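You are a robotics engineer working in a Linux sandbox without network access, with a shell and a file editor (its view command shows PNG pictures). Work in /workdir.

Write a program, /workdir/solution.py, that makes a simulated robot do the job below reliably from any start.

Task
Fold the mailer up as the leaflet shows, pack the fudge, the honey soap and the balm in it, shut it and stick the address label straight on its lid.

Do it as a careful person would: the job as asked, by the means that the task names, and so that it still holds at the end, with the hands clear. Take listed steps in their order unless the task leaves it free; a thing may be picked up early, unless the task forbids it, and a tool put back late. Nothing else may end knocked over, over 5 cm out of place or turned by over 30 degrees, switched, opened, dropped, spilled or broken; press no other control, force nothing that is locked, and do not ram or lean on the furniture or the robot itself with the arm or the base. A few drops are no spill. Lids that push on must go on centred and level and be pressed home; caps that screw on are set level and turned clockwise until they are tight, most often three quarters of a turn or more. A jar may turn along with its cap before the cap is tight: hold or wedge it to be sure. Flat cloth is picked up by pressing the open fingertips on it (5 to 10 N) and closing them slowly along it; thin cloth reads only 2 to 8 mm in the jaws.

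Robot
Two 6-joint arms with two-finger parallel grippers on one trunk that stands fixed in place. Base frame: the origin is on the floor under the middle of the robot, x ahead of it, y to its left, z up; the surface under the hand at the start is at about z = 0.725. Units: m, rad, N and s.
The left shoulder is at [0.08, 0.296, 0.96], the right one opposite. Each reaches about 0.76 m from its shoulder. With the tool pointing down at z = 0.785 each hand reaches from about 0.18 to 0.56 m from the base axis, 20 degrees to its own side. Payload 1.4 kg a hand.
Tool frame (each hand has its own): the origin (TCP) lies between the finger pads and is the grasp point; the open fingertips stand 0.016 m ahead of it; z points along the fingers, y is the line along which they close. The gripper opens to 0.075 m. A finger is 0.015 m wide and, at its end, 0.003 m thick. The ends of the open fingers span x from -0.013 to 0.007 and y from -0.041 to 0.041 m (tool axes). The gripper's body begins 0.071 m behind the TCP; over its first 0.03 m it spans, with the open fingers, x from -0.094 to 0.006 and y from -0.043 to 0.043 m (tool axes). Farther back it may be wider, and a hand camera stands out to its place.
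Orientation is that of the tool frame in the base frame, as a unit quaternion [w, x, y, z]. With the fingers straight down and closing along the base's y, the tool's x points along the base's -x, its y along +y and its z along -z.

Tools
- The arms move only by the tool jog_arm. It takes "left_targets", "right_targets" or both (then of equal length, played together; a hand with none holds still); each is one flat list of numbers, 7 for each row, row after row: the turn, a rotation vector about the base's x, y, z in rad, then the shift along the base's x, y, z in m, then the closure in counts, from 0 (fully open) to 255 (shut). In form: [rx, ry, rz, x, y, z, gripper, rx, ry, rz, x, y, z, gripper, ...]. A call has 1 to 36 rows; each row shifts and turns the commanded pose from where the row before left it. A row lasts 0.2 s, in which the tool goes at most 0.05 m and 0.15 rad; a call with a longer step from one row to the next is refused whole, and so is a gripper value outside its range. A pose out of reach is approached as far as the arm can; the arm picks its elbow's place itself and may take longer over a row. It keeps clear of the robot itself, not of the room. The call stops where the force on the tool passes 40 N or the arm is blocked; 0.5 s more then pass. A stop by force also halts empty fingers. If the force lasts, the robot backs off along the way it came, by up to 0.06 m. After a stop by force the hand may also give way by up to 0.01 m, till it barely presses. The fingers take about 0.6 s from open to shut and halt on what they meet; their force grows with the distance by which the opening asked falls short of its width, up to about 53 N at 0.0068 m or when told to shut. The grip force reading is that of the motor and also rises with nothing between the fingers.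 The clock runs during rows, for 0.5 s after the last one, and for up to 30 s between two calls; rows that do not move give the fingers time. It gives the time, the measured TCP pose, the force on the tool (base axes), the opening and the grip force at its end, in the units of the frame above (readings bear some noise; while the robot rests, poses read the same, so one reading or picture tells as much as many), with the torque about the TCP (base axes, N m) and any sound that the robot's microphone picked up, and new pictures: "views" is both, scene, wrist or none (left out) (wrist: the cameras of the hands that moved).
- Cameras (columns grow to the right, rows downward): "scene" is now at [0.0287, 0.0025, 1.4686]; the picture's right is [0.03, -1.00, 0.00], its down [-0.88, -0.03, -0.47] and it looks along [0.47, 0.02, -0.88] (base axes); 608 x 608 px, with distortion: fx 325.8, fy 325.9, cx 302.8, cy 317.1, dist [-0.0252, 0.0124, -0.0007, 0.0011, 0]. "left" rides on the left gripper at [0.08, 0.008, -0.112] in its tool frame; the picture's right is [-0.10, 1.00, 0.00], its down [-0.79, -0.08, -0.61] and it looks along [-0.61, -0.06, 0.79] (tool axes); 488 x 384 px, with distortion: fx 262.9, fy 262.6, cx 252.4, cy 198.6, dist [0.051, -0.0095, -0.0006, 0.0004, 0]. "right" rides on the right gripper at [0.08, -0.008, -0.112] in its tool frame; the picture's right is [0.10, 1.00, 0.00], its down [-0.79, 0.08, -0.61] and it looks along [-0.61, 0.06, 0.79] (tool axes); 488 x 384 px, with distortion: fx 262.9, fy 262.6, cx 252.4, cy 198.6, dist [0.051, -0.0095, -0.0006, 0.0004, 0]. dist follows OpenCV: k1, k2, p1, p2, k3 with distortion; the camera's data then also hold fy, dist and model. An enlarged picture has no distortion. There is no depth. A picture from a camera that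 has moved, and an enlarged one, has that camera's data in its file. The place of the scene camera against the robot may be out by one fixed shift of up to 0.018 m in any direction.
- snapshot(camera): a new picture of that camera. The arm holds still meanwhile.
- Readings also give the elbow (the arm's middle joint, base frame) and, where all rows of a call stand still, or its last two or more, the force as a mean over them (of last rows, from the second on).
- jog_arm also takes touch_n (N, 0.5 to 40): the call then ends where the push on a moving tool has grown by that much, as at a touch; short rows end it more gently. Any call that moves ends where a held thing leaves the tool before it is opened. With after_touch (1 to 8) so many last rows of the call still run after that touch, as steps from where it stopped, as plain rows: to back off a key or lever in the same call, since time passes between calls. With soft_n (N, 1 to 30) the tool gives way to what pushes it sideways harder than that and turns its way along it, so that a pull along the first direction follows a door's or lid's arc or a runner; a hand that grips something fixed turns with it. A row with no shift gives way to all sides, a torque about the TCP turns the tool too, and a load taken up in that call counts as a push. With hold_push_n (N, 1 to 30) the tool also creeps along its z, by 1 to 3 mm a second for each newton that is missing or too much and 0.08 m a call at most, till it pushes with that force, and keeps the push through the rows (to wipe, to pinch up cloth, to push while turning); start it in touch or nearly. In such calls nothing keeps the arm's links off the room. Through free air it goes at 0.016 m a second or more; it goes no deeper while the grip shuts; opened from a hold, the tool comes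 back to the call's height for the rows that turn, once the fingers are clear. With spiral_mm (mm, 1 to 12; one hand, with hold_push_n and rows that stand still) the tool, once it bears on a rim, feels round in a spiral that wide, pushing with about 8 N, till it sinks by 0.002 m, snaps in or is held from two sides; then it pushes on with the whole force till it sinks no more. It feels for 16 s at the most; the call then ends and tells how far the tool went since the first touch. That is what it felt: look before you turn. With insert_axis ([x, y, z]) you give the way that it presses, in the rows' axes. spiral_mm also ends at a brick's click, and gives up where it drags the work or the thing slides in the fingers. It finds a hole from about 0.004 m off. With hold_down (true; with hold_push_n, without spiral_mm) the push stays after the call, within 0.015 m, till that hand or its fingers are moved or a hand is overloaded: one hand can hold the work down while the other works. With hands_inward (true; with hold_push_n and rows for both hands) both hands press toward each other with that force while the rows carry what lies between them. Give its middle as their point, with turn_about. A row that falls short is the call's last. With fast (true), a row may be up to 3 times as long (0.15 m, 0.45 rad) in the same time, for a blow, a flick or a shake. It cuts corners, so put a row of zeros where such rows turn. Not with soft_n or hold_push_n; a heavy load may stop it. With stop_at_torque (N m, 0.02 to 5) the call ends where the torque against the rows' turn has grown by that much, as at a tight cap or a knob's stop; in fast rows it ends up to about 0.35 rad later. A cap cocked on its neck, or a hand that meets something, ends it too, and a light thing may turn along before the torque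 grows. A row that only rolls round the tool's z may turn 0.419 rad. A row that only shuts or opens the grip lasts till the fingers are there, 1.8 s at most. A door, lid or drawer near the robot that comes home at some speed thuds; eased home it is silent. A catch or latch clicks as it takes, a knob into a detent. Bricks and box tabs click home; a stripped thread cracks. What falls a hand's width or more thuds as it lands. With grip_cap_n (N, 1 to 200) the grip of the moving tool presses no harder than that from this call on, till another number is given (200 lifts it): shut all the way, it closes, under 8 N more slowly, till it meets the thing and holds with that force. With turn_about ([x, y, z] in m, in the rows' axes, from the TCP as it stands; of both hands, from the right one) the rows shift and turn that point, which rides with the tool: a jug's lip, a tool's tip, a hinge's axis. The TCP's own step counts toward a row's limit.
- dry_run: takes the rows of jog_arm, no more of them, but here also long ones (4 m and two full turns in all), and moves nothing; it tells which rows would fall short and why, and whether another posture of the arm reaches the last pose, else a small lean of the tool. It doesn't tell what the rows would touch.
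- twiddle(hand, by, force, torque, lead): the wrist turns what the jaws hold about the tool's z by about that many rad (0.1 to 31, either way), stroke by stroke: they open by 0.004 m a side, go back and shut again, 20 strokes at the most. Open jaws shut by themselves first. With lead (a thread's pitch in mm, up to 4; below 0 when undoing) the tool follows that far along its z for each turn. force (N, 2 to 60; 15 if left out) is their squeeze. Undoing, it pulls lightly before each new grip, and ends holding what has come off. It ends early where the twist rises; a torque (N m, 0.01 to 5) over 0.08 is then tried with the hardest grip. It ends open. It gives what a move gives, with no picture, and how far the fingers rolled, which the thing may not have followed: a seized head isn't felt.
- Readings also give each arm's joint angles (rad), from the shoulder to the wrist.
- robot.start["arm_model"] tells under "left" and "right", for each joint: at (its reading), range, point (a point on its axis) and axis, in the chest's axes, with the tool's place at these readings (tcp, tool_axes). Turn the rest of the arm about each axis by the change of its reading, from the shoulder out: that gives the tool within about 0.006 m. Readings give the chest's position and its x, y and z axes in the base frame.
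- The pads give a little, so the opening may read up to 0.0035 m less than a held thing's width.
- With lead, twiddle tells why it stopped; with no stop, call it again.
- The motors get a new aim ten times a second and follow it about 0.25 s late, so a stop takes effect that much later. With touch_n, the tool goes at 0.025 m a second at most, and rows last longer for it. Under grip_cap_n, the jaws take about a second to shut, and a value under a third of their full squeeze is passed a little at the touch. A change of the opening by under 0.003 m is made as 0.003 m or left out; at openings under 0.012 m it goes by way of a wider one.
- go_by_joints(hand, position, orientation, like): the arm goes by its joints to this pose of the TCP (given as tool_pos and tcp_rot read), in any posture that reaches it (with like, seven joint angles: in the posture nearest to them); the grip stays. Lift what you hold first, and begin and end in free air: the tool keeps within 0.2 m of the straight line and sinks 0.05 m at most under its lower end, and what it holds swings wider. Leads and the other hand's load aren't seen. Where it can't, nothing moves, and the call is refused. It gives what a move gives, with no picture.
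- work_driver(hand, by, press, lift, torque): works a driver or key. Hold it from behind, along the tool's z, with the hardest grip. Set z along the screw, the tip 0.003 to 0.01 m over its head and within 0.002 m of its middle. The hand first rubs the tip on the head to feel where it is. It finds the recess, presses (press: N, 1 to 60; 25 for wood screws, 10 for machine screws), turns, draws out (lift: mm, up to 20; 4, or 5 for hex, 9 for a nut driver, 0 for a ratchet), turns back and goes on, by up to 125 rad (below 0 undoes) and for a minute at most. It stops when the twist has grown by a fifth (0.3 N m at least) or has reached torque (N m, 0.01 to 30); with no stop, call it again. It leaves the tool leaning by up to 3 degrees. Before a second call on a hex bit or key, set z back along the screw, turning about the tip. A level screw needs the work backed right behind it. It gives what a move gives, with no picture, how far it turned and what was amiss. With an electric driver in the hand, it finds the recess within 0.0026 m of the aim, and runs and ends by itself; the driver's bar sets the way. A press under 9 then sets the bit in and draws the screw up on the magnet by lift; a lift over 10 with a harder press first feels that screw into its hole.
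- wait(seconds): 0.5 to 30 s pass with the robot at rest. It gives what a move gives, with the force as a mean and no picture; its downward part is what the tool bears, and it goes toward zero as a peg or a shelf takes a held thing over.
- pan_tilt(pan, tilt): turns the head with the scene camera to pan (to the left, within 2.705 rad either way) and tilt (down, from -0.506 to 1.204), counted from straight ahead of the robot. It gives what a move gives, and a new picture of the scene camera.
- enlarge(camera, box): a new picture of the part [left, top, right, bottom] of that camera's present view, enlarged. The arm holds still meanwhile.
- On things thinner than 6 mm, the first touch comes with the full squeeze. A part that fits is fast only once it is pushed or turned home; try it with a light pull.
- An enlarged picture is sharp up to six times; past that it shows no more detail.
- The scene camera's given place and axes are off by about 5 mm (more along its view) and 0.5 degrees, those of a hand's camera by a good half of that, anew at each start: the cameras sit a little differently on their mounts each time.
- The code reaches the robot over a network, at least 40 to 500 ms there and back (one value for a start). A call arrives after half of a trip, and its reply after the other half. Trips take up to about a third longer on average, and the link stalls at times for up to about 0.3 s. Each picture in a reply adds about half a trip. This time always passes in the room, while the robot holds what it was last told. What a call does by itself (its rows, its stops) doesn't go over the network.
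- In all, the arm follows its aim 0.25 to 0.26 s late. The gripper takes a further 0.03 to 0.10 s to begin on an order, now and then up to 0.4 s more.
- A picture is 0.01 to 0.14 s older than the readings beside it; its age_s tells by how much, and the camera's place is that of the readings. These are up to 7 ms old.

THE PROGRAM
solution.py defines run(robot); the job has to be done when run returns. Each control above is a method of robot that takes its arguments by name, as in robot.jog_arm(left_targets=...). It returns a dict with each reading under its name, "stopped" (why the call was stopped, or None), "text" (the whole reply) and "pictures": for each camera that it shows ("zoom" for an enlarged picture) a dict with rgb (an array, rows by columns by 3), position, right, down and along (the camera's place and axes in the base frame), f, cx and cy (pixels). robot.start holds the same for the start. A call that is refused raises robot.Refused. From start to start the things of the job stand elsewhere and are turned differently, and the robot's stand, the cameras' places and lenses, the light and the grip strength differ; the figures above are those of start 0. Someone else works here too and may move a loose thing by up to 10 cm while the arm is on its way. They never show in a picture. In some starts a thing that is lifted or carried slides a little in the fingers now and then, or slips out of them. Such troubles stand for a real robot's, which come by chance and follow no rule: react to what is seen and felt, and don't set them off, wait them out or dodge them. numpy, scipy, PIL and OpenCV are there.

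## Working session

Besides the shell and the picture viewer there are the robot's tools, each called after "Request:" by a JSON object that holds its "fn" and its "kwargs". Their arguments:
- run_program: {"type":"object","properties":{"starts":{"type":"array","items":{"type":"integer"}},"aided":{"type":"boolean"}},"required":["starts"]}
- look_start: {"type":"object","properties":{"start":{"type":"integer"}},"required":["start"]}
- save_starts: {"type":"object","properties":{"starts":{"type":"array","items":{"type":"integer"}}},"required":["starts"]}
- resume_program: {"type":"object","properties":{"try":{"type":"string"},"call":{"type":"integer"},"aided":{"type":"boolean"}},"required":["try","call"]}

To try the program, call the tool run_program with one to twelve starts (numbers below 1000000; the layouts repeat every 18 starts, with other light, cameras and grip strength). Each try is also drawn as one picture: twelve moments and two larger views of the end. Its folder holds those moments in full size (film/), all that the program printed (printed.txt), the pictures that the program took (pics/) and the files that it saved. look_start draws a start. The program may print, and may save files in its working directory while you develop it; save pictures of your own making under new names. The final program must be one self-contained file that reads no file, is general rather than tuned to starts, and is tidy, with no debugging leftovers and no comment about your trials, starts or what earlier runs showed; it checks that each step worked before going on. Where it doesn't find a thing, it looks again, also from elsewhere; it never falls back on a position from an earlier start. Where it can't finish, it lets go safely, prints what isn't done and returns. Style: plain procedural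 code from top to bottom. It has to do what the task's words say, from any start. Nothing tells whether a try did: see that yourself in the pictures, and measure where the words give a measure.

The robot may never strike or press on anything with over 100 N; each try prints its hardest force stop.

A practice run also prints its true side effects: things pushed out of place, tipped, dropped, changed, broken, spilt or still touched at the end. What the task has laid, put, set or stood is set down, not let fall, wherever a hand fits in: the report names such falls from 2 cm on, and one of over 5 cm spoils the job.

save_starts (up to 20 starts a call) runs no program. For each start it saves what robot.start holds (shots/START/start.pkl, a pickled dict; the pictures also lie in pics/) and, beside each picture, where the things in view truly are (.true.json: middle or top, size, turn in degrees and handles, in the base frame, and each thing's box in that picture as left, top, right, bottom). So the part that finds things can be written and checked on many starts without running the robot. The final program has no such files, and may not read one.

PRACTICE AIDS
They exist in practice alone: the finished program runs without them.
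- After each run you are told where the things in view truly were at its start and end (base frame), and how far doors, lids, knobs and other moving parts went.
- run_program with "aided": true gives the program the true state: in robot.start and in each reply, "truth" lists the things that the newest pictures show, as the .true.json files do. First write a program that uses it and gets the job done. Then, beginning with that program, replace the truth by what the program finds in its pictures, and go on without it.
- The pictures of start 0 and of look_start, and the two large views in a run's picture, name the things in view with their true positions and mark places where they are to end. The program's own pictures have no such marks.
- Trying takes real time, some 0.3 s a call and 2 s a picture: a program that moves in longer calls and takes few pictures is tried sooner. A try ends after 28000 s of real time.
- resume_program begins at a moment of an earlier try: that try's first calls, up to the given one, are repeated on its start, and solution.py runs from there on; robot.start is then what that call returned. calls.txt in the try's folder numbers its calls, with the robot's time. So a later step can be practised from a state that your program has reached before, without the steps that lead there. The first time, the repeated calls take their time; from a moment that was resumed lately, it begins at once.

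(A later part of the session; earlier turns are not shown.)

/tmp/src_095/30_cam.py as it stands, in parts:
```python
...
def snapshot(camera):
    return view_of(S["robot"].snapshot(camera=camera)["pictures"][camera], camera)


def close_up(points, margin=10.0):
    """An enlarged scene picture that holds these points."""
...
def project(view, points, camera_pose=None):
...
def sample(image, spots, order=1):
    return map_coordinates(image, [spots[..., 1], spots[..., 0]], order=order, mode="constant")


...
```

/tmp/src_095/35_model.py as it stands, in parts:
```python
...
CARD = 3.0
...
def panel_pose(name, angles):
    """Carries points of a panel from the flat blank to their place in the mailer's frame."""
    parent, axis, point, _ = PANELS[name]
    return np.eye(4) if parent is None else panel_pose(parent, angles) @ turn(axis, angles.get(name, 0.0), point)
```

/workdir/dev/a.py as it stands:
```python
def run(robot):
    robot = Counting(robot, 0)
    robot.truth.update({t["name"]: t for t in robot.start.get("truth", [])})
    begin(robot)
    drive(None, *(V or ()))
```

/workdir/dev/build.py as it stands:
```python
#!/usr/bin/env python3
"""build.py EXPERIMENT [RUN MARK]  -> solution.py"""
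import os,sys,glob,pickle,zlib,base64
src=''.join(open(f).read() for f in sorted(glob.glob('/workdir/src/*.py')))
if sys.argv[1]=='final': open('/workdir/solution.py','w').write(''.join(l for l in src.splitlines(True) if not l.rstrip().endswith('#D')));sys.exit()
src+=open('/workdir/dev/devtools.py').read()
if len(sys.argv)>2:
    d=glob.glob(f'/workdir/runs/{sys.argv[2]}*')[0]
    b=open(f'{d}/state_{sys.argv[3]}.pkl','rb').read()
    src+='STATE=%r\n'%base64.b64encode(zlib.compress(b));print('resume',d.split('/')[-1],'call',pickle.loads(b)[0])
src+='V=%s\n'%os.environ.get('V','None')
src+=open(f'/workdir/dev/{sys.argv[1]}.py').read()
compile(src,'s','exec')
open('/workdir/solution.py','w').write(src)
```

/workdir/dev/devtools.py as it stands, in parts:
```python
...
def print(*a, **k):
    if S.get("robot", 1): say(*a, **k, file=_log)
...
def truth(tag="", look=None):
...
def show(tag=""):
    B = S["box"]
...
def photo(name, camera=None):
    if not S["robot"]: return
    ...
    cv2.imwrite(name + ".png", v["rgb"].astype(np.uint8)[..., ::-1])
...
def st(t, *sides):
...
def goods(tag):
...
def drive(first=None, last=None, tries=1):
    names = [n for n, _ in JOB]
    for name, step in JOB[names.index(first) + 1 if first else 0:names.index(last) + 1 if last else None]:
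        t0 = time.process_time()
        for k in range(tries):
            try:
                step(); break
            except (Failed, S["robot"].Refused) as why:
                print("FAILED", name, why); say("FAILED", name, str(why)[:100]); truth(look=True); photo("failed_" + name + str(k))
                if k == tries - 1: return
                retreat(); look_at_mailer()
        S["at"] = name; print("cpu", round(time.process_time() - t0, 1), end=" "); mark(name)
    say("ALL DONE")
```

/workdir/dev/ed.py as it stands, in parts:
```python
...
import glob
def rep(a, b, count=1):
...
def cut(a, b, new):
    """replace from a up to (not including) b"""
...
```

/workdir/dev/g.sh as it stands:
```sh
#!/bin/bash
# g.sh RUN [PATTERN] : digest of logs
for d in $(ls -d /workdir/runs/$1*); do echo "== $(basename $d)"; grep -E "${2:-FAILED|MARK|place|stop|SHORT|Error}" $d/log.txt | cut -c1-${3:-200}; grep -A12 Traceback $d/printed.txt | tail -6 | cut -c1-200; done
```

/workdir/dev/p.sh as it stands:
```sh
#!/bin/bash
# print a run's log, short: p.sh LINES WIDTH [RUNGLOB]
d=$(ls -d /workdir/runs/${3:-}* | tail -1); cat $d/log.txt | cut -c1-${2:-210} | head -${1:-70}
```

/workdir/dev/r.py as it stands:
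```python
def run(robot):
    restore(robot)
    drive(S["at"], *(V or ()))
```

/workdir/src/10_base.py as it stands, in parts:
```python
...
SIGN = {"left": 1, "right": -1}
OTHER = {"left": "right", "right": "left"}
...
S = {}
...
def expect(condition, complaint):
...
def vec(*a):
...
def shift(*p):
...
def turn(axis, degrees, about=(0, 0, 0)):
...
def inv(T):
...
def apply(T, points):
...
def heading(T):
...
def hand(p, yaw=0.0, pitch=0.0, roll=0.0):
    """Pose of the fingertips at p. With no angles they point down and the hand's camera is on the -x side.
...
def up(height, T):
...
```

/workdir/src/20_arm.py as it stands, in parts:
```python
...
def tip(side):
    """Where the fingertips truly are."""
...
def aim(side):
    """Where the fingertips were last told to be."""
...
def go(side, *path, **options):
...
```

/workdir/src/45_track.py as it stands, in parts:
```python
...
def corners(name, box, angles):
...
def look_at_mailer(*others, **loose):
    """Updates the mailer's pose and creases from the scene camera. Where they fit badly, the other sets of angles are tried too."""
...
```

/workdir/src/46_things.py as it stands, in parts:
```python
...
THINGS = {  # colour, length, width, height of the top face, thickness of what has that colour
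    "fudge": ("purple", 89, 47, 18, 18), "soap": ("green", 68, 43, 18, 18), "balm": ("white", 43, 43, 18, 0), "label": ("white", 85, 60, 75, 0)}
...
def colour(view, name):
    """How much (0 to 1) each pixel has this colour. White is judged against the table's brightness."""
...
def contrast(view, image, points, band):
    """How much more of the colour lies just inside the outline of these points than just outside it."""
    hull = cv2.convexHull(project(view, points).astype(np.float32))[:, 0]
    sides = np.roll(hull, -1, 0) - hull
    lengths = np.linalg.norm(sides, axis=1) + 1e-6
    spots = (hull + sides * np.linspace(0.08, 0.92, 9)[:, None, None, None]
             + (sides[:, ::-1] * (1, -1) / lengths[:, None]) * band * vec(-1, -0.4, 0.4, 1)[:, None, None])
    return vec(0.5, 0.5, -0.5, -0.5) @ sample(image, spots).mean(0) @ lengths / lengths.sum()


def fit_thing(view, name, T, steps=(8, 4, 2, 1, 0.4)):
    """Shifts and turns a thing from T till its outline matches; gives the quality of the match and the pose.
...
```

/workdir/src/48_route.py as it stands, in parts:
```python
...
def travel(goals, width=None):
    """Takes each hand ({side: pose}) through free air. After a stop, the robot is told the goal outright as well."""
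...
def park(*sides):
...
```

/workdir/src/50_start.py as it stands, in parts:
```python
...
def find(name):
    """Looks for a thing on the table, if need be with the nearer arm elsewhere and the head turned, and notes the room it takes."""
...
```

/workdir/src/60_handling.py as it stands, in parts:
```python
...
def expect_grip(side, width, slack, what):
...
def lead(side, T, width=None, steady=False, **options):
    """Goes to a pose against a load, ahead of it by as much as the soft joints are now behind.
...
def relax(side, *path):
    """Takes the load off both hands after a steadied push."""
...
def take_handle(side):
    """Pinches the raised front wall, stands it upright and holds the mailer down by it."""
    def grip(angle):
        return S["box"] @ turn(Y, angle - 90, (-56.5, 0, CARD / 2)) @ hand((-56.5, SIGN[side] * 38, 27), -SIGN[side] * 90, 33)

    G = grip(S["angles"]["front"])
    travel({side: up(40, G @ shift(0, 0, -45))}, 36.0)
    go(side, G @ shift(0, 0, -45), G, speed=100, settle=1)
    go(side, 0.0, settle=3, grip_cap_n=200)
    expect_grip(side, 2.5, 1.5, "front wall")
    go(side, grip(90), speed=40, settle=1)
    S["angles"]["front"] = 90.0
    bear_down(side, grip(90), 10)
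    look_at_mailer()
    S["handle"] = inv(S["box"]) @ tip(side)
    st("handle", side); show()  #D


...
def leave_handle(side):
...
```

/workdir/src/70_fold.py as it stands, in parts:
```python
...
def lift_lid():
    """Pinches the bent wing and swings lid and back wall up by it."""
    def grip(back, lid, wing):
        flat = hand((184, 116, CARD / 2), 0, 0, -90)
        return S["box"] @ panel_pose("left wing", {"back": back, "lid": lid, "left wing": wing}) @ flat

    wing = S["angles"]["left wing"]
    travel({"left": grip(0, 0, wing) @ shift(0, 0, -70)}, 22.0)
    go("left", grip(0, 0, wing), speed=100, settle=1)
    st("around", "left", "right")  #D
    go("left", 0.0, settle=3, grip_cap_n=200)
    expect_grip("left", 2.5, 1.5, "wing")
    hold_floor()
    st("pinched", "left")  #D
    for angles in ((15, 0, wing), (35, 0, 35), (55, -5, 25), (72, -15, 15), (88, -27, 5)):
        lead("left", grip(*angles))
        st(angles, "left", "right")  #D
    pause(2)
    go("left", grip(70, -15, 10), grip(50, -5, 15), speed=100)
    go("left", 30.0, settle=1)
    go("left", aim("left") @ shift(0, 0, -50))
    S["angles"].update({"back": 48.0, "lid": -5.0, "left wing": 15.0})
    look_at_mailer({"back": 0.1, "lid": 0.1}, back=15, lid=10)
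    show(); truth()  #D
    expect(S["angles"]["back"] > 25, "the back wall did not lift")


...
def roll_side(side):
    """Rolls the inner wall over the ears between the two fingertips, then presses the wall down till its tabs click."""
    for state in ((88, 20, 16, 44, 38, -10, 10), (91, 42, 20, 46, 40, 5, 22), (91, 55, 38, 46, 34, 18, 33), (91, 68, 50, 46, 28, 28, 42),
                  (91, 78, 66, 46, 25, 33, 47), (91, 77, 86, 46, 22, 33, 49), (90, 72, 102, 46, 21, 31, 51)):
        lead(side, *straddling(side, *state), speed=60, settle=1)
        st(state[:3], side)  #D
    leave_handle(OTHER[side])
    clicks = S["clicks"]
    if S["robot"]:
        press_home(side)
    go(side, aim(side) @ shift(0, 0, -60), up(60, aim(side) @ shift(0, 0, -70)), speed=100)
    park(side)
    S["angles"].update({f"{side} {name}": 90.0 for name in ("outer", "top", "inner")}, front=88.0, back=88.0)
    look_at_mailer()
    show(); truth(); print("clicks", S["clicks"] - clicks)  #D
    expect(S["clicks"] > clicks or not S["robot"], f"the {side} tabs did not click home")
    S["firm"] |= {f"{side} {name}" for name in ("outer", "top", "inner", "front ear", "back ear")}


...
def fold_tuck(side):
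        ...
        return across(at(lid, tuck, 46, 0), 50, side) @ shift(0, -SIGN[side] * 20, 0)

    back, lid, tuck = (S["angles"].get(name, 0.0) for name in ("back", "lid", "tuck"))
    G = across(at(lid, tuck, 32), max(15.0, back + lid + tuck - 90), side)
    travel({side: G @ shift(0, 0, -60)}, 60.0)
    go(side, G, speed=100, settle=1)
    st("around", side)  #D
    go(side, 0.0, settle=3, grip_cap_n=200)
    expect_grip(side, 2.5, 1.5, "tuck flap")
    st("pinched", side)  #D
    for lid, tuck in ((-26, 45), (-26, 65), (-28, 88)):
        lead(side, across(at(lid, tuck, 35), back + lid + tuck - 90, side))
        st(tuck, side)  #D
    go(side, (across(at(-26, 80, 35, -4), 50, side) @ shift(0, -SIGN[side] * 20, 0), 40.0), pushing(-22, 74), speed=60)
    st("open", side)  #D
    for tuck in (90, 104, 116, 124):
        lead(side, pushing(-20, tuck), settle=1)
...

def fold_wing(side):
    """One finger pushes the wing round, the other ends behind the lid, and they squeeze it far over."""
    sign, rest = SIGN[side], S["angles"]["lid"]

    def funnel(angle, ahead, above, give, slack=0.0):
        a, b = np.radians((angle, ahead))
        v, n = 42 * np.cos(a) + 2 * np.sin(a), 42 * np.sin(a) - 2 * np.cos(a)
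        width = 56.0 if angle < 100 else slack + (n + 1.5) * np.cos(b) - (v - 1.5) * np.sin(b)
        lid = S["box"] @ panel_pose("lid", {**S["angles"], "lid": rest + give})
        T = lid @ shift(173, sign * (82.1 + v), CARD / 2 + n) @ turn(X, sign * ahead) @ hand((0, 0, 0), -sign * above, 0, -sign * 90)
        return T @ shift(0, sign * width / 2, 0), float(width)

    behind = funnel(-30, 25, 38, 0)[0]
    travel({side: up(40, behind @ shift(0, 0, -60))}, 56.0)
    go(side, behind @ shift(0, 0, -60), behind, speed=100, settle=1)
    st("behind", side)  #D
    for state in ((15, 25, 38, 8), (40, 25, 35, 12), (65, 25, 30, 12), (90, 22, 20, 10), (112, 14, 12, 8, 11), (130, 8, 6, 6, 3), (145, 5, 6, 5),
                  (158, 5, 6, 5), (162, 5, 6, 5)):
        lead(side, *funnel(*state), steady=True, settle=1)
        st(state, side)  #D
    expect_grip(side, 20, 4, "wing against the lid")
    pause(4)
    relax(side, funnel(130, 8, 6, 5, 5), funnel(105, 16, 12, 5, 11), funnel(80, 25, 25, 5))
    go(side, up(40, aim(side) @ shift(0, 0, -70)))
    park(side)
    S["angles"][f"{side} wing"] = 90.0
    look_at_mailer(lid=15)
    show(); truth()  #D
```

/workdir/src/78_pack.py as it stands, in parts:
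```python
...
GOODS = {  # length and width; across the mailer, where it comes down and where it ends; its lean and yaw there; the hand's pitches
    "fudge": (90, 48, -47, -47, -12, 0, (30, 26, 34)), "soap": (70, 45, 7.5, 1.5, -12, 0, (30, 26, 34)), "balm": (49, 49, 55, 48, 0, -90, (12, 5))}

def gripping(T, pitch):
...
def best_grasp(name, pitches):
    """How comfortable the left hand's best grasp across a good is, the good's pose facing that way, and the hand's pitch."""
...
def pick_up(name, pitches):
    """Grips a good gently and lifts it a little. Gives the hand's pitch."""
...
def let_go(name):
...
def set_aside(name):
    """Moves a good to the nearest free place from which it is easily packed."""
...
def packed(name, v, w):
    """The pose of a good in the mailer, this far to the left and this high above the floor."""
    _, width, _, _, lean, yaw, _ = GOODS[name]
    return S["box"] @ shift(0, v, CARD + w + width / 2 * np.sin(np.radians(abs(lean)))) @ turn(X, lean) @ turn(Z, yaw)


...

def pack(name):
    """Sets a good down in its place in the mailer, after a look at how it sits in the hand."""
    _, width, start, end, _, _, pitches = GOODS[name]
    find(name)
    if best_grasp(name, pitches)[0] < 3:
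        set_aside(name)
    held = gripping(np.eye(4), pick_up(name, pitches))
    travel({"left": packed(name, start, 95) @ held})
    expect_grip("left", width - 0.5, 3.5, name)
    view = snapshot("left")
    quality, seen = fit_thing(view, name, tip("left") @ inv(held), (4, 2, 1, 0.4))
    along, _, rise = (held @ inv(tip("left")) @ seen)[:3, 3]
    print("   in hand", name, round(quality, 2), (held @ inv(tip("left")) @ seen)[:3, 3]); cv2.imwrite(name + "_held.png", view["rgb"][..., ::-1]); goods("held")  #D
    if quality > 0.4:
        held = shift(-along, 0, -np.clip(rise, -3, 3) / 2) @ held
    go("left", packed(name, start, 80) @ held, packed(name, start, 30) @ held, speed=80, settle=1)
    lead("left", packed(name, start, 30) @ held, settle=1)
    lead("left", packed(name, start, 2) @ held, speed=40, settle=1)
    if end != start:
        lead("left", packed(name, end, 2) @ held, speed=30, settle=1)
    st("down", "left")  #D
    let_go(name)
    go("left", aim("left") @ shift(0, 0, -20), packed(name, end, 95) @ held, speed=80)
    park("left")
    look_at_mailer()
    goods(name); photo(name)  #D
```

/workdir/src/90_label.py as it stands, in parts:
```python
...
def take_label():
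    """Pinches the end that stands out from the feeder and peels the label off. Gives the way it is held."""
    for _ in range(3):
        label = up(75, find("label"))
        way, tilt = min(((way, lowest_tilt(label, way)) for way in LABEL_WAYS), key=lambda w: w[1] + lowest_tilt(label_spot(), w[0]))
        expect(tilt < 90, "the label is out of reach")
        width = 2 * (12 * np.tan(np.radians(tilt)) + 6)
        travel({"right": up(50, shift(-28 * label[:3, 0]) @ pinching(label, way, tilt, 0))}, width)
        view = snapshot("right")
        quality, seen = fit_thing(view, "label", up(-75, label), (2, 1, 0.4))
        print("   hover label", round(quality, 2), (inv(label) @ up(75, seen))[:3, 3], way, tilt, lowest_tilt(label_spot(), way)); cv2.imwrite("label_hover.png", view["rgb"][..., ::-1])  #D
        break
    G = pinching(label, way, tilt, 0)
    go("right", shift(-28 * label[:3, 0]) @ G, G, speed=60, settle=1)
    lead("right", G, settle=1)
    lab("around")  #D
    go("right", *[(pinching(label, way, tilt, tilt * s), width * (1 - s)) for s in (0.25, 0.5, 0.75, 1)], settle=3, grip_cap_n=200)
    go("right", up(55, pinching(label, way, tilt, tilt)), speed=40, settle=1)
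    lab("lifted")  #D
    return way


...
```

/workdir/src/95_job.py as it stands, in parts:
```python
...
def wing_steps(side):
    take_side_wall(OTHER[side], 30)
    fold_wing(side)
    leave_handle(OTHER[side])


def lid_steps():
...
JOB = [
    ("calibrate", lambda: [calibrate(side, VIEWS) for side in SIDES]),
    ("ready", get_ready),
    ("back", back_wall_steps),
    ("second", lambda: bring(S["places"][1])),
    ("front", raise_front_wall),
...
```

View /workdir/pics/m.png

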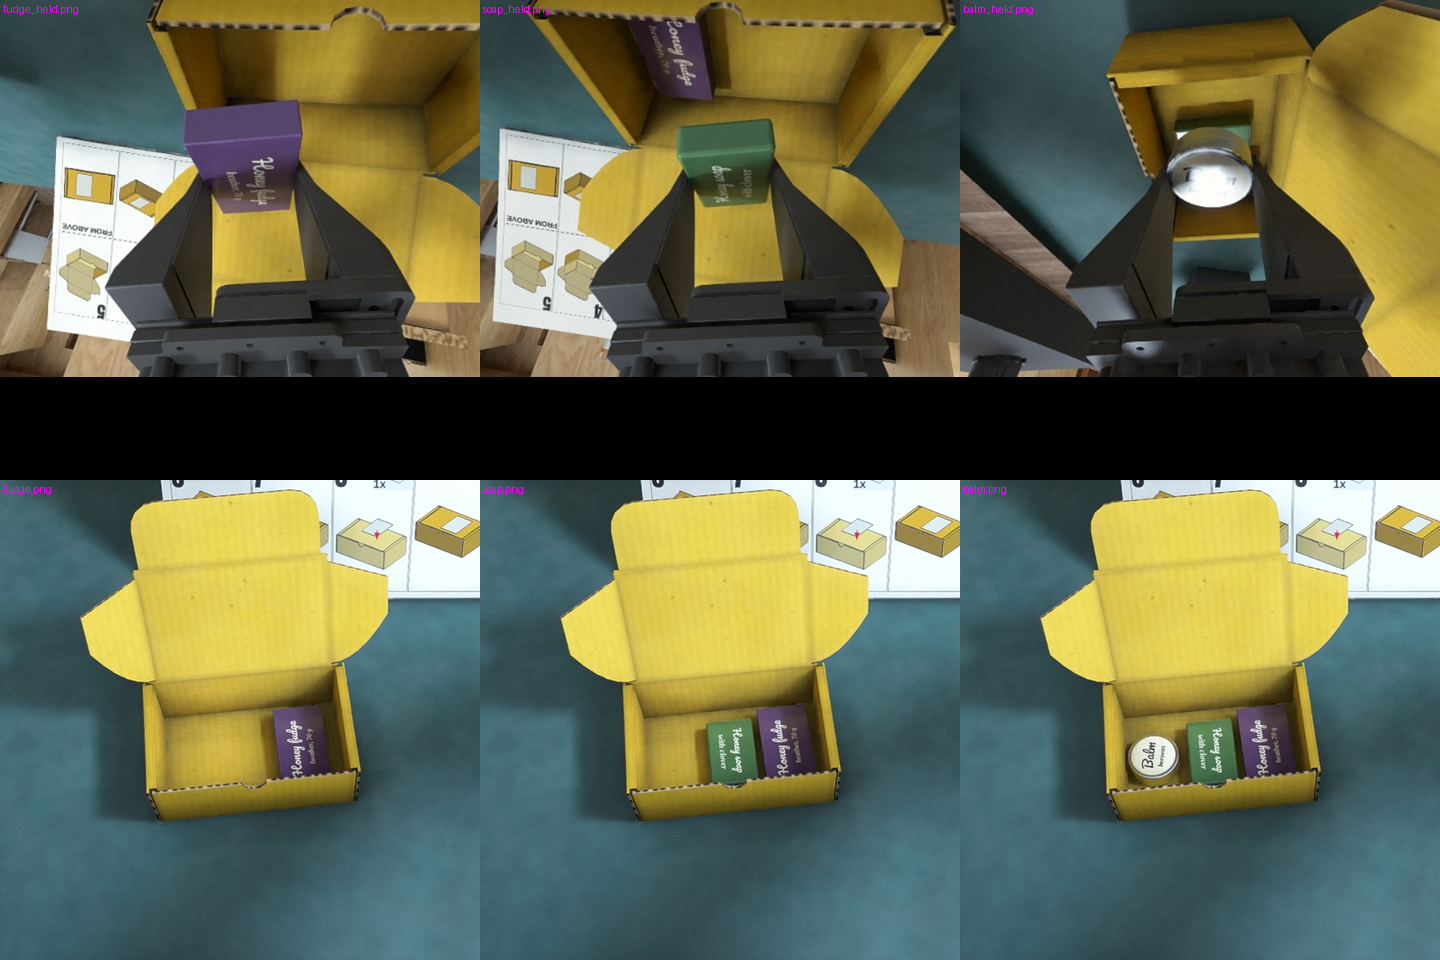

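```bash
cd /workdir/dev && python - <<'E'
from ed import *
rep('''    leave_handle(OTHER[side])
    clicks = S["clicks"]
''','''    leave_handle(OTHER[side])
''')
rep('''then presses the wall down till its tabs click."""
''','''then presses the wall down till its tabs click."""
    clicks = S["clicks"]
''')
rep('expect_grip(side, 2.5, 1.5, "tuck flap")','expect_grip(side, 5, 4, "tuck flap")')
rep('expect_grip("left", 2.5, 1.5, "wing")','expect_grip("left", 4, 3, "wing")')
rep('expect_grip(side, 2.5, 1.5, "front wall")','expect_grip(side, 4, 3, "front wall")')
rep('''"fudge": (90, 48, -47, -47, -12, 0, (30, 26, 34)), "soap": (70, 45, 7.5, 1.5, -12, 0, (30, 26, 34)), "balm": (49, 49, 55, 48, 0, -90, (12, 5))}''',
    '''"fudge": (90, 48, -46, -46, -12, 0, (30, 26, 34)), "soap": (70, 45, 15, 15, 0, 0, (30, 26, 34)), "balm": (49, 49, 54, 48, 0, -90, (12, 5))}''')
rep('S["box"] @ shift(0, v, CARD + w + width','S["box"] @ shift(5, v, CARD + w + width')
rep('''    return vec(0.5, 0.5, -0.5, -0.5) @ sample(image, spots).mean(0) @ lengths / lengths.sum()''','''    return np.nan_to_num(vec(0.5, 0.5, -0.5, -0.5) @ sample(image, spots)).mean(0) @ lengths / lengths.sum()''')
cut('def pack(name):',None,'''def seen_inside(name, v):
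    """Where in the mailer a good lies that should be this far to the left; None if it is not there."""
    view = close_up(apply(S["box"], [(u, v, 30) for u in (-60, 60) for v in (-95, 95)]))
    colour(view, THINGS[name][0])
    wall = cv2.convexHull(project(view, corners("front", S["box"], S["angles"])).astype(np.int32))
    cv2.fillConvexPoly(view[THINGS[name][0]], wall, np.nan)
    quality, T = fit_thing(view, name, S["box"] @ shift(5, v, CARD), (4, 2, 1, 0.4))
    print("   inside", name, round(quality, 2), (inv(S["box"]) @ T)[:2, 3], round(heading(inv(S["box"]) @ T)))  #D
    return inv(S["box"]) @ T if quality > 0.35 else None


def set_down(name, held):
    _, _, start, end, _, _, _ = GOODS[name]
    lead("left", packed(name, end if S["inside"] else start, 2) @ held, speed=40, settle=1)
    lead("left", packed(name, end, 2) @ held, speed=30, settle=1)
    st("down", "left")  #D
    let_go(name)
    go("left", aim("left") @ shift(0, 0, -20), packed(name, end, 95) @ held, speed=80)


def close_up_to_fudge():
    """Pushes the soap against the fudge, which leaves room for the balm."""
    def pusher(v, w):
        return S["box"] @ hand((5, v, CARD + w), 0, 30)

    go("left", (pusher(50, 95), 0.0), pusher(50, 8), speed=100, settle=1)
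    lead("left", pusher(50, 8), settle=1)
    for _ in range(2):
        lead("left", pusher(27.5, 8), speed=40, settle=1)
    go("left", pusher(40, 10), pusher(40, 95), speed=100)


def pack(name):
    """Sets a good down in its place in the mailer, after a look at how it sits in the hand."""
    _, width, start, end, _, _, pitches = GOODS[name]
    find(name)
    if best_grasp(name, pitches)[0] < 3:
        set_aside(name)
    held = gripping(np.eye(4), pick_up(name, pitches))
    travel({"left": packed(name, start, 95) @ held})
    expect_grip("left", width - 0.5, 3.5, name)
    if name != "balm":
        quality, seen = fit_thing(snapshot("left"), name, tip("left") @ inv(held), (4, 2, 1, 0.4))
        along, _, rise = (held @ inv(tip("left")) @ seen)[:3, 3]
        print("   in hand", name, round(quality, 2), (held @ inv(tip("left")) @ seen)[:3, 3]); goods("held")  #D
        held = shift(-along, 0, -np.clip(rise, -3, 3) / 2) @ held if quality > 0.4 else held
    go("left", packed(name, start, 80) @ held, packed(name, start, 30) @ held, speed=80, settle=1)
    lead("left", packed(name, start, 30) @ held, settle=1)
    S["inside"] = False
    set_down(name, held)
    if name == "soap":
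        close_up_to_fudge()
    park("left")
    look_at_mailer()
    seen_inside(name, 0 if name == "soap" else end)
    goods(name); photo(name)  #D
''')
rep('''cv2.imwrite("label_hover.png", view["rgb"][..., ::-1])''','''cv2.imwrite("label_hover.png", view["rgb"][..., ::-1].astype(np.uint8))''')
E
cd .. && python dev/build.py r 097_start5 topack
```

```text
resume 097_start5 call 383
```

Request:
{"fn": "resume_program", "kwargs": {"try": "097_start5", "call": 383, "aided": true}}

```text
start 5: the program ran to its end; ended at 917 s after 164 calls; force stops 1, the hardest at 43 N; side effects: gift lid is still touched; gift flap is still touched; gift left roll is still touched; picture: runs/098_start5/film.png
truly, at the start (base frame, m): mailer middle [0.306, -0.028, 0.726], turned -120.0 degrees; fudge middle [0.445, 0.267, 0.734], turned 16.0 degrees; mailer inside top [0.309, -0.03, 0.728], turned -120.0 degrees; honey soap middle [0.288, 0.272, 0.734], turned 141.0 degrees; balm middle [0.5, 0.152, 0.734], turned 79.0 degrees; address label middle [0.359, -0.339, 0.8], turned -110.0 degrees; mailer back wall middle [0.382, -0.072, 0.726], turned to -0.0 degrees (shut 90.0, open 0.0); mailer right back ear middle [0.323, -0.171, 0.726], turned to 0.0 degrees (shut 90.0, open 0.0); mailer right outer wall middle [0.243, -0.137, 0.726], turned to -0.0 degrees (shut 90.0, open 0.0); mailer front wall middle [0.23, 0.016, 0.726], turned to 0.0 degrees (shut 90.0, open 0.0); mailer lid middle [0.457, -0.116, 0.726], turned to -0.0 degrees (shut 90.0, open 0.0); mailer right wall top middle [0.226, -0.167, 0.726], turned to 0.0 degrees (shut 90.0, open 0.0); mailer left back ear middle [0.438, 0.028, 0.726], turned to 0.0 degrees (shut 90.0, open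 0.0); mailer right front ear middle [0.173, -0.084, 0.726], turned to -0.0 degrees (shut 90.0, open 0.0); mailer right lid wing middle [0.404, -0.207, 0.726], turned to 0.0 degrees (shut 90.0, open 0.0); mailer left outer wall middle [0.368, 0.08, 0.726], turned to -0.0 degrees (shut 90.0, open 0.0)
truly, at the end (base frame, m): mailer middle [0.416, 0.003, 0.726], turned -103.0 degrees; fudge middle [0.408, -0.041, 0.737], turned -14.0 degrees; mailer inside top [0.42, 0.002, 0.728], turned -103.0 degrees; honey soap middle [0.42, 0.006, 0.737], turned 168.0 degrees; balm middle [0.433, 0.055, 0.737], turned -23.0 degrees; mailer tuck flap middle [0.434, -0.001, 0.893], turned to 96.2 degrees (shut 90.0, open 0.0); mailer left wall top middle [0.437, 0.091, 0.79], turned to 85.7 degrees (shut 90.0, open 0.0); mailer lid middle [0.465, -0.008, 0.844], turned to 4.1 degrees (shut 90.0, open 0.0); mailer left outer wall middle [0.438, 0.094, 0.758], turned to 89.6 degrees (shut 90.0, open 0.0); mailer left inner wall middle [0.436, 0.087, 0.759], turned to 93.6 degrees (shut 90.0, open 0.0); mailer right lid wing middle [0.424, -0.082, 0.842], turned to 92.9 degrees (shut 90.0, open 0.0); mailer left lid wing middle [0.475, 0.093, 0.843], turned to 36.2 degrees (shut 90.0, open 0.0); mailer front wall middle [0.361, 0.016, 0.758], turned to 89.5 degrees (shut 90.0, open 0.0); mailer right wall top middle [0.396, -0.085, 0.79], turned to 89.3 degrees (shut 90.0, open 0.0); mailer back wall middle [0.471, -0.01, 0.758], turned to 91.2 degrees (shut 90.0, open 0.0); mailer right inner wall middle [0.397, -0.081, 0.759], turned to 90.0 degrees (shut 90.0, open 0.0)
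truly, parts that move: mailer back wall turns from 90 (shut) to 0 (open) degrees: -0 at the start, -0.1 to 147 on the way, 91.2 at the end; mailer right back ear turns from 90 (shut) to 0 (open) degrees: 0 at the start, -12.3 to 149.2 on the way, 89.5 at the end; mailer right outer wall turns from 90 (shut) to 0 (open) degrees: -0 at the start, -0 to 90.5 on the way, 89.6 at the end; mailer front wall turns from 90 (shut) to 0 (open) degrees: 0 at the start, 0 to 140 on the way, 89.5 at the end; mailer lid turns from 90 (shut) to 0 (open) degrees: -0 at the start, -46.4 to 20 on the way, 4.1 at the end; mailer right wall top turns from 90 (shut) to 0 (open) degrees: 0 at the start, 0 to 99.3 on the way, 89.3 at the end; mailer left back ear turns from 90 (shut) to 0 (open) degrees: 0 at the start, -27.9 to 153.2 on the way, 89.5 at the end; mailer right front ear turns from 90 (shut) to 0 (open) degrees: -0 at the start, -10.5 to 147.7 on the way, 89.5 at the end
FAILED shut stopped in row 3 (right hand): the force on the tool passed its limit at 43 N (the readings are from
```

```bash
cd /workdir; dev/p.sh 150 175 | grep -v detour | sed 's/ [LR][fb]e=[0-9]*//g; s/ [LR][oti]=[0-9]*//g'
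```

```text
   found fudge [475.7 327.5] 1 0.85
   hover fudge 0.84 [3.6 3.7 1.8] 0 pitch 30 comfort 15
   in hand fudge 0.66 [-0.8 -0.1 -0.6]
     tip [  0.7 -42.5 109. ]   G held fudge [ -1.5 -42.  111.5] 0 t11 honey soap [-93.3 308.4   9.5] 58 t0 balm [146.8 392.1   9.5] 78 t0
   down L [  7.2 -44.8  18. ] aim[  8.1 -46.1  18.1] F[ 0.6 -0.3  0.1] w47.9 T 398  box[412, 19, 726],-88,0 B=89 F=89 L=-23
   look 0.0 False
   inside fudge 0.56 [  0.6 -46.4] -1
   G fudge fudge [  1.4 -47.1  12.5] 0 t0 honey soap [-93.3 308.4   9.5] 58 t0 balm [146.8 392.1   9.5] 78 t0
cpu 1.6 MARK fudge call 404 t 676.1
   found soap [328.6 324.8] 60 0.77
   hover soap 0.68 [4.7 1.  0.9] 0 pitch 30 comfort 15
   in hand soap 0.6 [1.7 0.1 1.2]
     tip [  3.8  16.2 104.9]   G held fudge [  1.4 -47.1  12.5] 0 t0 honey soap [  2.5  14.9 108.5] 0 t0 balm [146.8 392.1   9.5] 78 t0
   down L [ 4.  14.3 11.7] aim[ 4.3 14.6 11.3] F[-1.2  0.3  1. ] w44.9 T 418  box[412, 19, 726],-88,0 B=89 F=89
   look 0.0004 False
   inside soap 0.55 [1.9 0.9] 4
   G soap fudge [  1.4 -47.1  12.5] 0 t0 honey soap [ 3.   0.9 12.5] 3 t0 balm [146.8 392.1   9.5] 78 t0
cpu 1.3 MARK soap call 429 t 710.4
   found balm [566.  417.6] 0 0.75
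   hover balm 0.89 [3.1 5.1 3. ] 0 pitch 12 comfort 15
   down L [ 5.5 48.6 11.3] aim[ 5.4 49.2 10.8] F[-3.2  2.6  1.7] w47.5 T 442  box[412, 19, 726],-88,0 B=89 F=89 Lw=26 L=-23
   look 0.0005 False
   inside balm 0.72 [ 5.6 52. ] 0
   G balm fudge [  1.4 -47.1  12.5] 0 t0 honey soap [ 3.   0.9 12.5] 3 t0 balm [ 4.8 50.9 12.5] -10 t0
cpu 1.9 MARK balm call 448 t 740.5
  place tuck_steps [410.2  16.7   0. ] 0.0 30 []
   look 0.0008 False
   wall L [-33.9  91.6  39.3] aim[-44.8  97.4  33.3] F[-0.8  1.5 12.8] w9.2 T 454  box[413, 16, 726],-87,0 B=89 F=89 Lw=26 L=-23
  SEEN  [433.7  16.1] 3.4 lw=27 l=-23
   around R [111.5 -34.4 196.5] aim[112.3 -35.  194.1] F[-1.3 -1.2  0.5] w60.5 T 456  box[413, 16, 726],-87,0 F=89 Lw=26 L=-23 T=-1
   pinched R [108.6 -32.6 195.6] aim[112.3 -35.  194.1] F[-0.  -0.5  2. ] w2.7 T 457  box[414, 15, 726],-87,0 F=89 Lw=26 L=-28 T=41
   45 R [ 97.9 -33.7 198. ] aim[ 96.9 -37.3 194.5] F[5.1 2.3 3.7] w2.7 T 458  box[414, 15, 726],-87,0 F=89 Lw=26 L=-24 T=44
   65 R [ 85.6 -35.2 192. ] aim[ 81.7 -38.8 186.2] F[3.1 2.6 3.2] w2.7 T 459  box[414, 15, 726],-87,0 F=89 Lw=26 L=-24 T=63
   88 R [ 77.8 -35.4 182. ] aim[ 74.2 -38.6 172.1] F[0.  0.5 2.7] w2.7 T 460  box[414, 15, 726],-87,0 F=89 Lw=26 L=-25 T=85
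   open R [ 53.4 -34.  184.6] aim[ 49.4 -35.  179.8] F[ 4.2  2.9 -0.7] w39.7 T 461  box[414, 15, 726],-87,0 F=89 Lw=26 L=-15 T=57
   90 R [ 43.3 -33.3 177.9] aim[ 34.3 -36.2 164.1] F[1.7 0.4 2.6] w39.9 T 462  box[414, 15, 726],-87,0 F=89 Lw=26 L=-14 T=66
   104 R [ 40.9 -33.6 167.6] aim[ 26.1 -38.2 144.5] F[ 0.8 -1.7  6.5] w39.9 T 463  box[414, 15, 726],-87,0 F=89 Lw=26 L=-15 T=82
   116 R [ 36.7 -33.3 150.9] aim[ 19.7 -40.1 125.8] F[ 0.1 -0.2  5.6] w39.9 T 464  box[414, 15, 726],-87,0 F=89 L=-14 T=116
   124 R [ 35.6 -34.3 142.6] aim[ 18.9 -41.9 117.1] F[-0.4 -0.1  6.1] w39.9 T 465  box[414, 15, 726],-87,0 F=89 L=-12 T=132
   look 0.001 False
  SEEN  [435.   15.7] 3.4 lw=28 l=-19
T 469  box[414, 15, 726],-87,0 B=90 F=89 Lw=26 L=-21
   look 0.0012 False
cpu 1.3 MARK tuck call 474 t 794.8
  place <lambda> [406.2  46.7   0. ] 1.9 30 []
   look 0.0012 False
   wall L [-33.5  91.9  38.8] aim[-45.1  97.5  33.2] F[-1.1  1.7  9.5] w9.0 T 480  box[415, 12, 726],-86,0 B=90 F=89 Lw=26 L=-21
  SEEN  [435.9  11.9] 4.1 lw=28 l=-19
   behind R [ 119.5 -129.5  101.6] aim[ 119.8 -129.3   99. ] F[-6.4  0.4  0.9] w56.5 T 482  box[415, 12, 726],-86,0 B=90 F=89 Lw=26 Rw=1
   (15, 25, 38, 8) R [  88.3 -135.4  110.7] aim[  84.3 -134.8  111.5] F[ 5.6 -0.8 -2. ] w56.5 T 483  box[415, 11, 726],-86,0 F=89 Lw=26 
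   (40, 25, 35, 12) R [  65.  -132.7  114.9] aim[  59.2 -126.9  117.8] F[ 5.  -1.3 -1.7] w56.5 T 484  box[413, 10, 727],-87,1 F=89 Lw=26
   (65, 25, 30, 12) R [  52.1 -115.9  116.9] aim[  45.5 -108.1  121.9] F[ 3.2 -2.4  0.1] w56.3 T 485  box[414, 11, 728],-87,1 F=89 Rw=50
   (90, 22, 20, 10) R [ 43.  -90.  123.2] aim[ 41.8 -88.  125. ] F[ 0.5 -1.4  1.4] w56.5 T 486  box[414, 11, 727],-87,0 F=89 Rw=94
   (112, 14, 12, 8, 11) R [ 51.4 -73.7 120.9] aim[ 52.6 -73.2 121.4] F[-2.9 -1.   1.9] w53.6 T 487  box[414, 11, 726],-87,0 F=89 L=-13 R
   (130, 8, 6, 6, 3) R [ 57.6 -60.8 120. ] aim[ 56.8 -59.1 120. ] F[-2.9 -2.1  1.9] w41.6 T 488  box[414, 11, 726],-86,0 F=89 L=-16 Rw=1
   (145, 5, 6, 5) R [ 59.2 -49.5 120.3] aim[ 58.6 -48.4 119.1] F[-4.  -1.6  1.6] w29.8 T 489  box[415, 12, 726],-86,0 F=89 L=-14 Rw=142 T
   (158, 5, 6, 5) R [ 62.3 -45.  117.9] aim[ 63.1 -43.8 116.7] F[-3.1 -1.8  2. ] w23.1 T 490  box[415, 12, 726],-86,0 F=89 L=-15 Rw=154 T
   (162, 5, 6, 5) R [ 64.9 -43.2 118.1] aim[ 65.9 -42.4 116.3] F[-2.3 -1.4  1.3] w19.1 T 491  box[415, 12, 726],-86,0 F=89 L=-15 Rw=160 T
   look 0.0014 False
  SEEN  [436.3  12.3] 4.3 lw=29 l=-15 rw=98
T 496  box[415, 12, 726],-86,0 B=90 F=89 Lw=26 L=-15
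   look 0.0014 False
cpu 1.6 MARK rwing call 501 t 842.8
  place <lambda> [402.2 -13.3   0. ] 1.0 34 []
   look 0.0016 False
   wall R [-34.8 -88.1  40.1] aim[-45.9 -92.8  31.9] F[-2.4 -1.2 12.2] w9.0 T 508  box[415, 12, 726],-86,0 B=90 F=89 L=-14 Rw=93
  SEEN  [436.5  10.9] 4.2 lw=28 l=-14 rw=98
   behind L [115.3 127.4 104.2] aim[116.5 129.3 104.3] F[0.3 0.1 0.8] w56.1 T 510  box[415, 12, 726],-86,0 B=90 F=89 Lw=26 Rw=93
   (15, 25, 38, 8) L [ 80.7 135.5 113.4] aim[ 80.4 136.8 115.9] F[ 3.   0.6 -2.4] w56.1 T 511  box[415, 12, 726],-86,0 F=89 Lw=30 Rw=93 R
   (40, 25, 35, 12) L [ 63.1 128.1 119.2] aim[ 58.6 128.6 120. ] F[ 4.8  1.8 -0.7] w56.1 T 512  box[415, 12, 726],-86,0 F=89 Lw=50 Rw=93 
   (65, 25, 30, 12) L [ 49.6 116.5 116.5] aim[ 42.7 114.  118.9] F[ 4.4  0.8 -0.2] w56.1 T 513  box[415, 13, 726],-85,0 F=89 Lw=70 Rw=93 
   (90, 22, 20, 10) L [ 40.2  94.  118.4] aim[ 37.9  92.8 121.2] F[0.1 2.6 1.5] w56.1 T 514  box[415, 12, 726],-86,0 F=89 Lw=96
   (112, 14, 12, 8, 11) L [ 46.   73.  119.8] aim[ 46.8  74.3 122. ] F[-2.4  0.8  1.5] w56.1 T 515  box[415, 12, 726],-86,0 F=89 Lw=48 L=-12 Ro
   (130, 8, 6, 6, 3) L [ 52.9  60.5 119.5] aim[ 52.3  61.1 121.3] F[-3.1  1.   1.2] w41.6 T 516  box[415, 12, 726],-86,0 F=89 Lw=47 L=-9 
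   (145, 5, 6, 5) L [ 54.2  50.1 120.8] aim[ 54.2  50.9 121. ] F[-1.9  1.   2.3] w30.7 T 517  box[415, 12, 727],-86,0 F=89 Lw=42 L=-10 T=
   (158, 5, 6, 5) L [ 63.   46.1 121.3] aim[ 58.9  45.7 118.5] F[-1.6  5.7  2.7] w22.7 T 518  box[419, 10, 727],-88,0 F=89 Lw=37 L=-10 T=
   [stop] 519 stopped in row 2 (left hand): the held thing left the tool; the commanded pose is now the measured one
   (162, 5, 6, 5) L [ 64.9  45.4 119.4] aim[ 56.3  43.2 115.4] F[3.1 6.1 1.9] w19.5 T 520  box[420, 7, 726],-89,0 F=89 Lw=34 L=-10 T=78
   look 0.0585 False
  SEEN  [440.3   6.1] 2.2 lw=90 l=-7 rw=98
T 526  box[419, 7, 726],-88,0 B=91 F=90 L=-9 Rw=93 T=78
   look 0.055 False
cpu 1.9 MARK lwing call 532 t 894.5
  place lid_steps [386.2 -13.3   0. ] 0.0 30 []
   rim L [-11.4  92.8  65.3] aim[-10.3 100.   54.9] F[-1.9  2.1  9.9] w0.0 T 537  box[424, 5, 726],-101,0 B=90 F=90 Lw=36 L=1 T=78
   behind R [ 54.1  -7.2 144.1] aim[ 55.3  -8.  140.7] F[-0.8 -0.7  3.2] w75.0 T 539  box[424, 5, 726],-101,0 F=90 Lw=36 L=4 Rw=93 T=137
   (0, 15, 75.0, 28) R [ 31.9  -8.3 132.9] aim[ 30.5  -9.  133.6] F[ 4.9  2.5 -0.5] w75.0 T 540  box[424, 5, 726],-101,0 F=90 Lw=36 L=4 Rw=93 T
   (15, 10) R [  6.5  -7.  135.2] aim[ -0.7  -8.8 134.4] F[ 3.8  2.3 -0.5] w75.0 T 541  box[423, 5, 726],-101,0 F=90 Lw=36 L=13 Rw=93 T=79
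   (28, 3) R [-12.8  -9.2 135.5] aim[-23.7  -9.9 132.2] F[-2.  -2.7  1.4] w75.0 T 542  box[416, 2, 727],-105,0 F=90 Lw=36 L=20 Rw=93 T=79
   (40, -6) R [-14.3  -9.8 137.4] aim[-41.1  -8.5 127.8] F[-1.9 -5.1 13.2] w75.2 T 543  box[416, 2, 726],-105,0 F=90 Lw=36 L=18 Rw=93 T=75
   (48, -12) R [-16.4 -11.2 133.2] aim[-63.7  -6.3 120.4] F[ 0.4 -8.1 26.2] w75.4 T 544  box[416, 2, 726],-105,0 F=90 Lw=36 L=16 Rw=93 T=74
   [stop] 545 stopped in row 3 (right hand): the force on the tool passed its limit at 43 N (the readings are from after the stop); the commanded pose is now the me
FAILED shut stopped in row 3 (right hand): the force on the tool passed its limit at 43 N (the readings are from after the stop); the commanded pose is now the measured one
T 546  box[416, 3, 726],-103,0 F=90 Lw=36 L=4 Rw=93 T=96
```

```bash
cd /workdir/dev && python - <<'E'
from ed import *
cut('def fold_wing(side):',None if False else '    behind = funnel(','''def fold_wing(side):
    """One finger pushes the wing round, the other ends behind the lid, and they squeeze it far over."""
    sign = SIGN[side]

    def funnel(angle, ahead, above, lid, slack=0.0):
        a, b = np.radians((angle, ahead))
        v, n = 39 * np.cos(a) + 2 * np.sin(a), 39 * np.sin(a) - 2 * np.cos(a)
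        width = 56.0 if angle < 100 else slack + (n + 1.5) * np.cos(b) - (v - 1.5) * np.sin(b)
        T = S["box"] @ panel_pose("lid", {**S["angles"], "lid": lid}) @ shift(179, sign * (82.1 + v), CARD / 2 + n)
        return T @ turn(X, sign * ahead) @ hand((0, 0, 0), -sign * above, 0, -sign * 90) @ shift(0, sign * width / 2, 0), float(width)

''')
rep('funnel(-30, 25, 38, 0)[0]','funnel(-30, 25, 38, S["angles"]["lid"])[0]')
cut('    for state in ((15, 25, 38, 8)','        lead(side, *funnel','''    for state in ((15, 25, 38, -10), (40, 25, 35, -6), (65, 25, 30, -6), (90, 22, 20, -11), (112, 14, 12, -13, 13), (130, 8, 6, -13, 4),
                  (145, 5, 6, -13), (158, 5, 6, -13), (162, 5, 6, -13)):
''')
rep('relax(side, funnel(130, 8, 6, 5, 5), funnel(105, 16, 12, 5, 11), funnel(80, 25, 25, 5))','relax(side, funnel(130, 8, 6, -13, 5), funnel(105, 16, 12, -13, 13), funnel(80, 25, 25, -13))')
rep('''    S["angles"][f"{side} wing"] = 90.0
    look_at_mailer(lid=15)
    show(); truth()  #D
''','''    S["angles"].update({f"{side} wing": 93.0, "lid": -15.0})
    look_at_mailer({f"{side} wing": 30.0}, {f"{side} wing": 60.0}, lid=15)
    show(); truth()  #D
    expect(S["angles"][f"{side} wing"] > 82, f"the {side} wing is not folded")
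''')
rep('expect_grip(side, 20, 4,','expect_grip(side, 19, 4,')
rep('"balm": (49, 49, 54, 48,','"balm": (49, 49, 53, 46.5,')
rep('S["box"] @ shift(5, v, CARD + w + width','S["box"] @ shift(6, v, CARD + w + width')
cut('def seen_inside(name, v):',None,'''def seen_inside(name, v):
    """Where (u, v) in the mailer a good lies that should be about this far to the left."""
    view, tint = close_up(apply(S["box"], [(u, v, 30) for u in (-60, 60) for v in (-95, 95)])), THINGS[name][0]
    colour(view, tint)
    cv2.fillConvexPoly(view[tint], cv2.convexHull(project(view, corners("front", S["box"], S["angles"])).astype(np.int32)), np.nan)
    quality, T = fit_thing(view, name, S["box"] @ shift(4, v, CARD), (6, 4, 2, 1, 0.4))
    print("   inside", name, round(quality, 2), (inv(S["box"]) @ T)[:2, 3], round(heading(inv(S["box"]) @ T)))  #D
    expect(quality > 0.33, f"the {name} is not seen in its place")
    return apply(inv(S["box"]), T[:3, 3])[:2]


def set_down(name, held):
    """Slides the held good to its place on the floor and leaves it there."""
    end = GOODS[name][3]
    lead("left", packed(name, end, 2) @ held, speed=30, settle=1)
    st("down", "left")  #D
    let_go(name)
    go("left", aim("left") @ shift(0, 0, -20), packed(name, end, 95) @ held, speed=80)


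def close_up_to_fudge():
    """Pushes the soap against the fudge, which leaves room for the balm."""
    def pusher(v, w):
        return S["box"] @ hand((5, v, CARD + w), 0, 30)

    go("left", (pusher(50, 95), 0.0), pusher(50, 8), speed=100, settle=1)
    lead("left", pusher(50, 8), settle=1)
    for _ in range(2):
        lead("left", pusher(27.5, 8), speed=40, settle=1)
    go("left", pusher(40, 10), pusher(40, 95), speed=100)


def put_right(name):
    """Looks where a packed good lies, and shifts it if a wing or the tuck flap would come down on it."""
    length, width, _, end, _, _, pitches = GOODS[name]
    held = gripping(np.eye(4), pitches[0])
    for tries in range(3):
        park("left")
        look_at_mailer()
        u, v = seen_inside(name, 0 if name == "soap" else end)
        goods(name)  #D
        if name == "soap" or (u - length / 2 > -47 and abs(end) - 5 < abs(v) < 74.5 - width / 2):
            return
        expect(tries < 2, f"the {name} lies in the lid's way")
        there = shift((u - 5) * S["box"][:3, 0]) @ packed(name, v, 0) @ held
        travel({"left": up(95, there)}, width + 10.0)
        go("left", up(25, there), speed=80, settle=1)
        lead("left", there, speed=50, settle=1)
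        go("left", 0.0, grip_cap_n=6, settle=4)
        set_down(name, held)


def pack(name):
    """Sets a good down in its place in the mailer, after a look at how it sits in the hand."""
    _, width, start, _, _, _, pitches = GOODS[name]
    find(name)
    if best_grasp(name, pitches)[0] < 3:
        set_aside(name)
    held = gripping(np.eye(4), pick_up(name, pitches))
    travel({"left": packed(name, start, 95) @ held})
    expect_grip("left", width - 0.5, 3.5, name)
    if name != "balm":
        quality, seen = fit_thing(snapshot("left"), name, tip("left") @ inv(held), (4, 2, 1, 0.4))
        along, _, rise = (held @ inv(tip("left")) @ seen)[:3, 3]
        print("   in hand", name, round(quality, 2), (held @ inv(tip("left")) @ seen)[:3, 3]); goods("held")  #D
        held = shift(-along, 0, -np.clip(rise, -3, 3) / 2) @ held if quality > 0.4 else held
    go("left", packed(name, start, 80) @ held, packed(name, start, 30) @ held, speed=80, settle=1)
    for w in (30, 2):
        lead("left", packed(name, start, w) @ held, speed=40, settle=1)
    set_down(name, held)
    if name == "soap":
        close_up_to_fudge()
    put_right(name)
''')
rep('''    for name, step in JOB[names''','''    for name, step in JOB[names''')
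E
cd .. && V='(None,2)' python dev/build.py a
```

```text
(no output)
```

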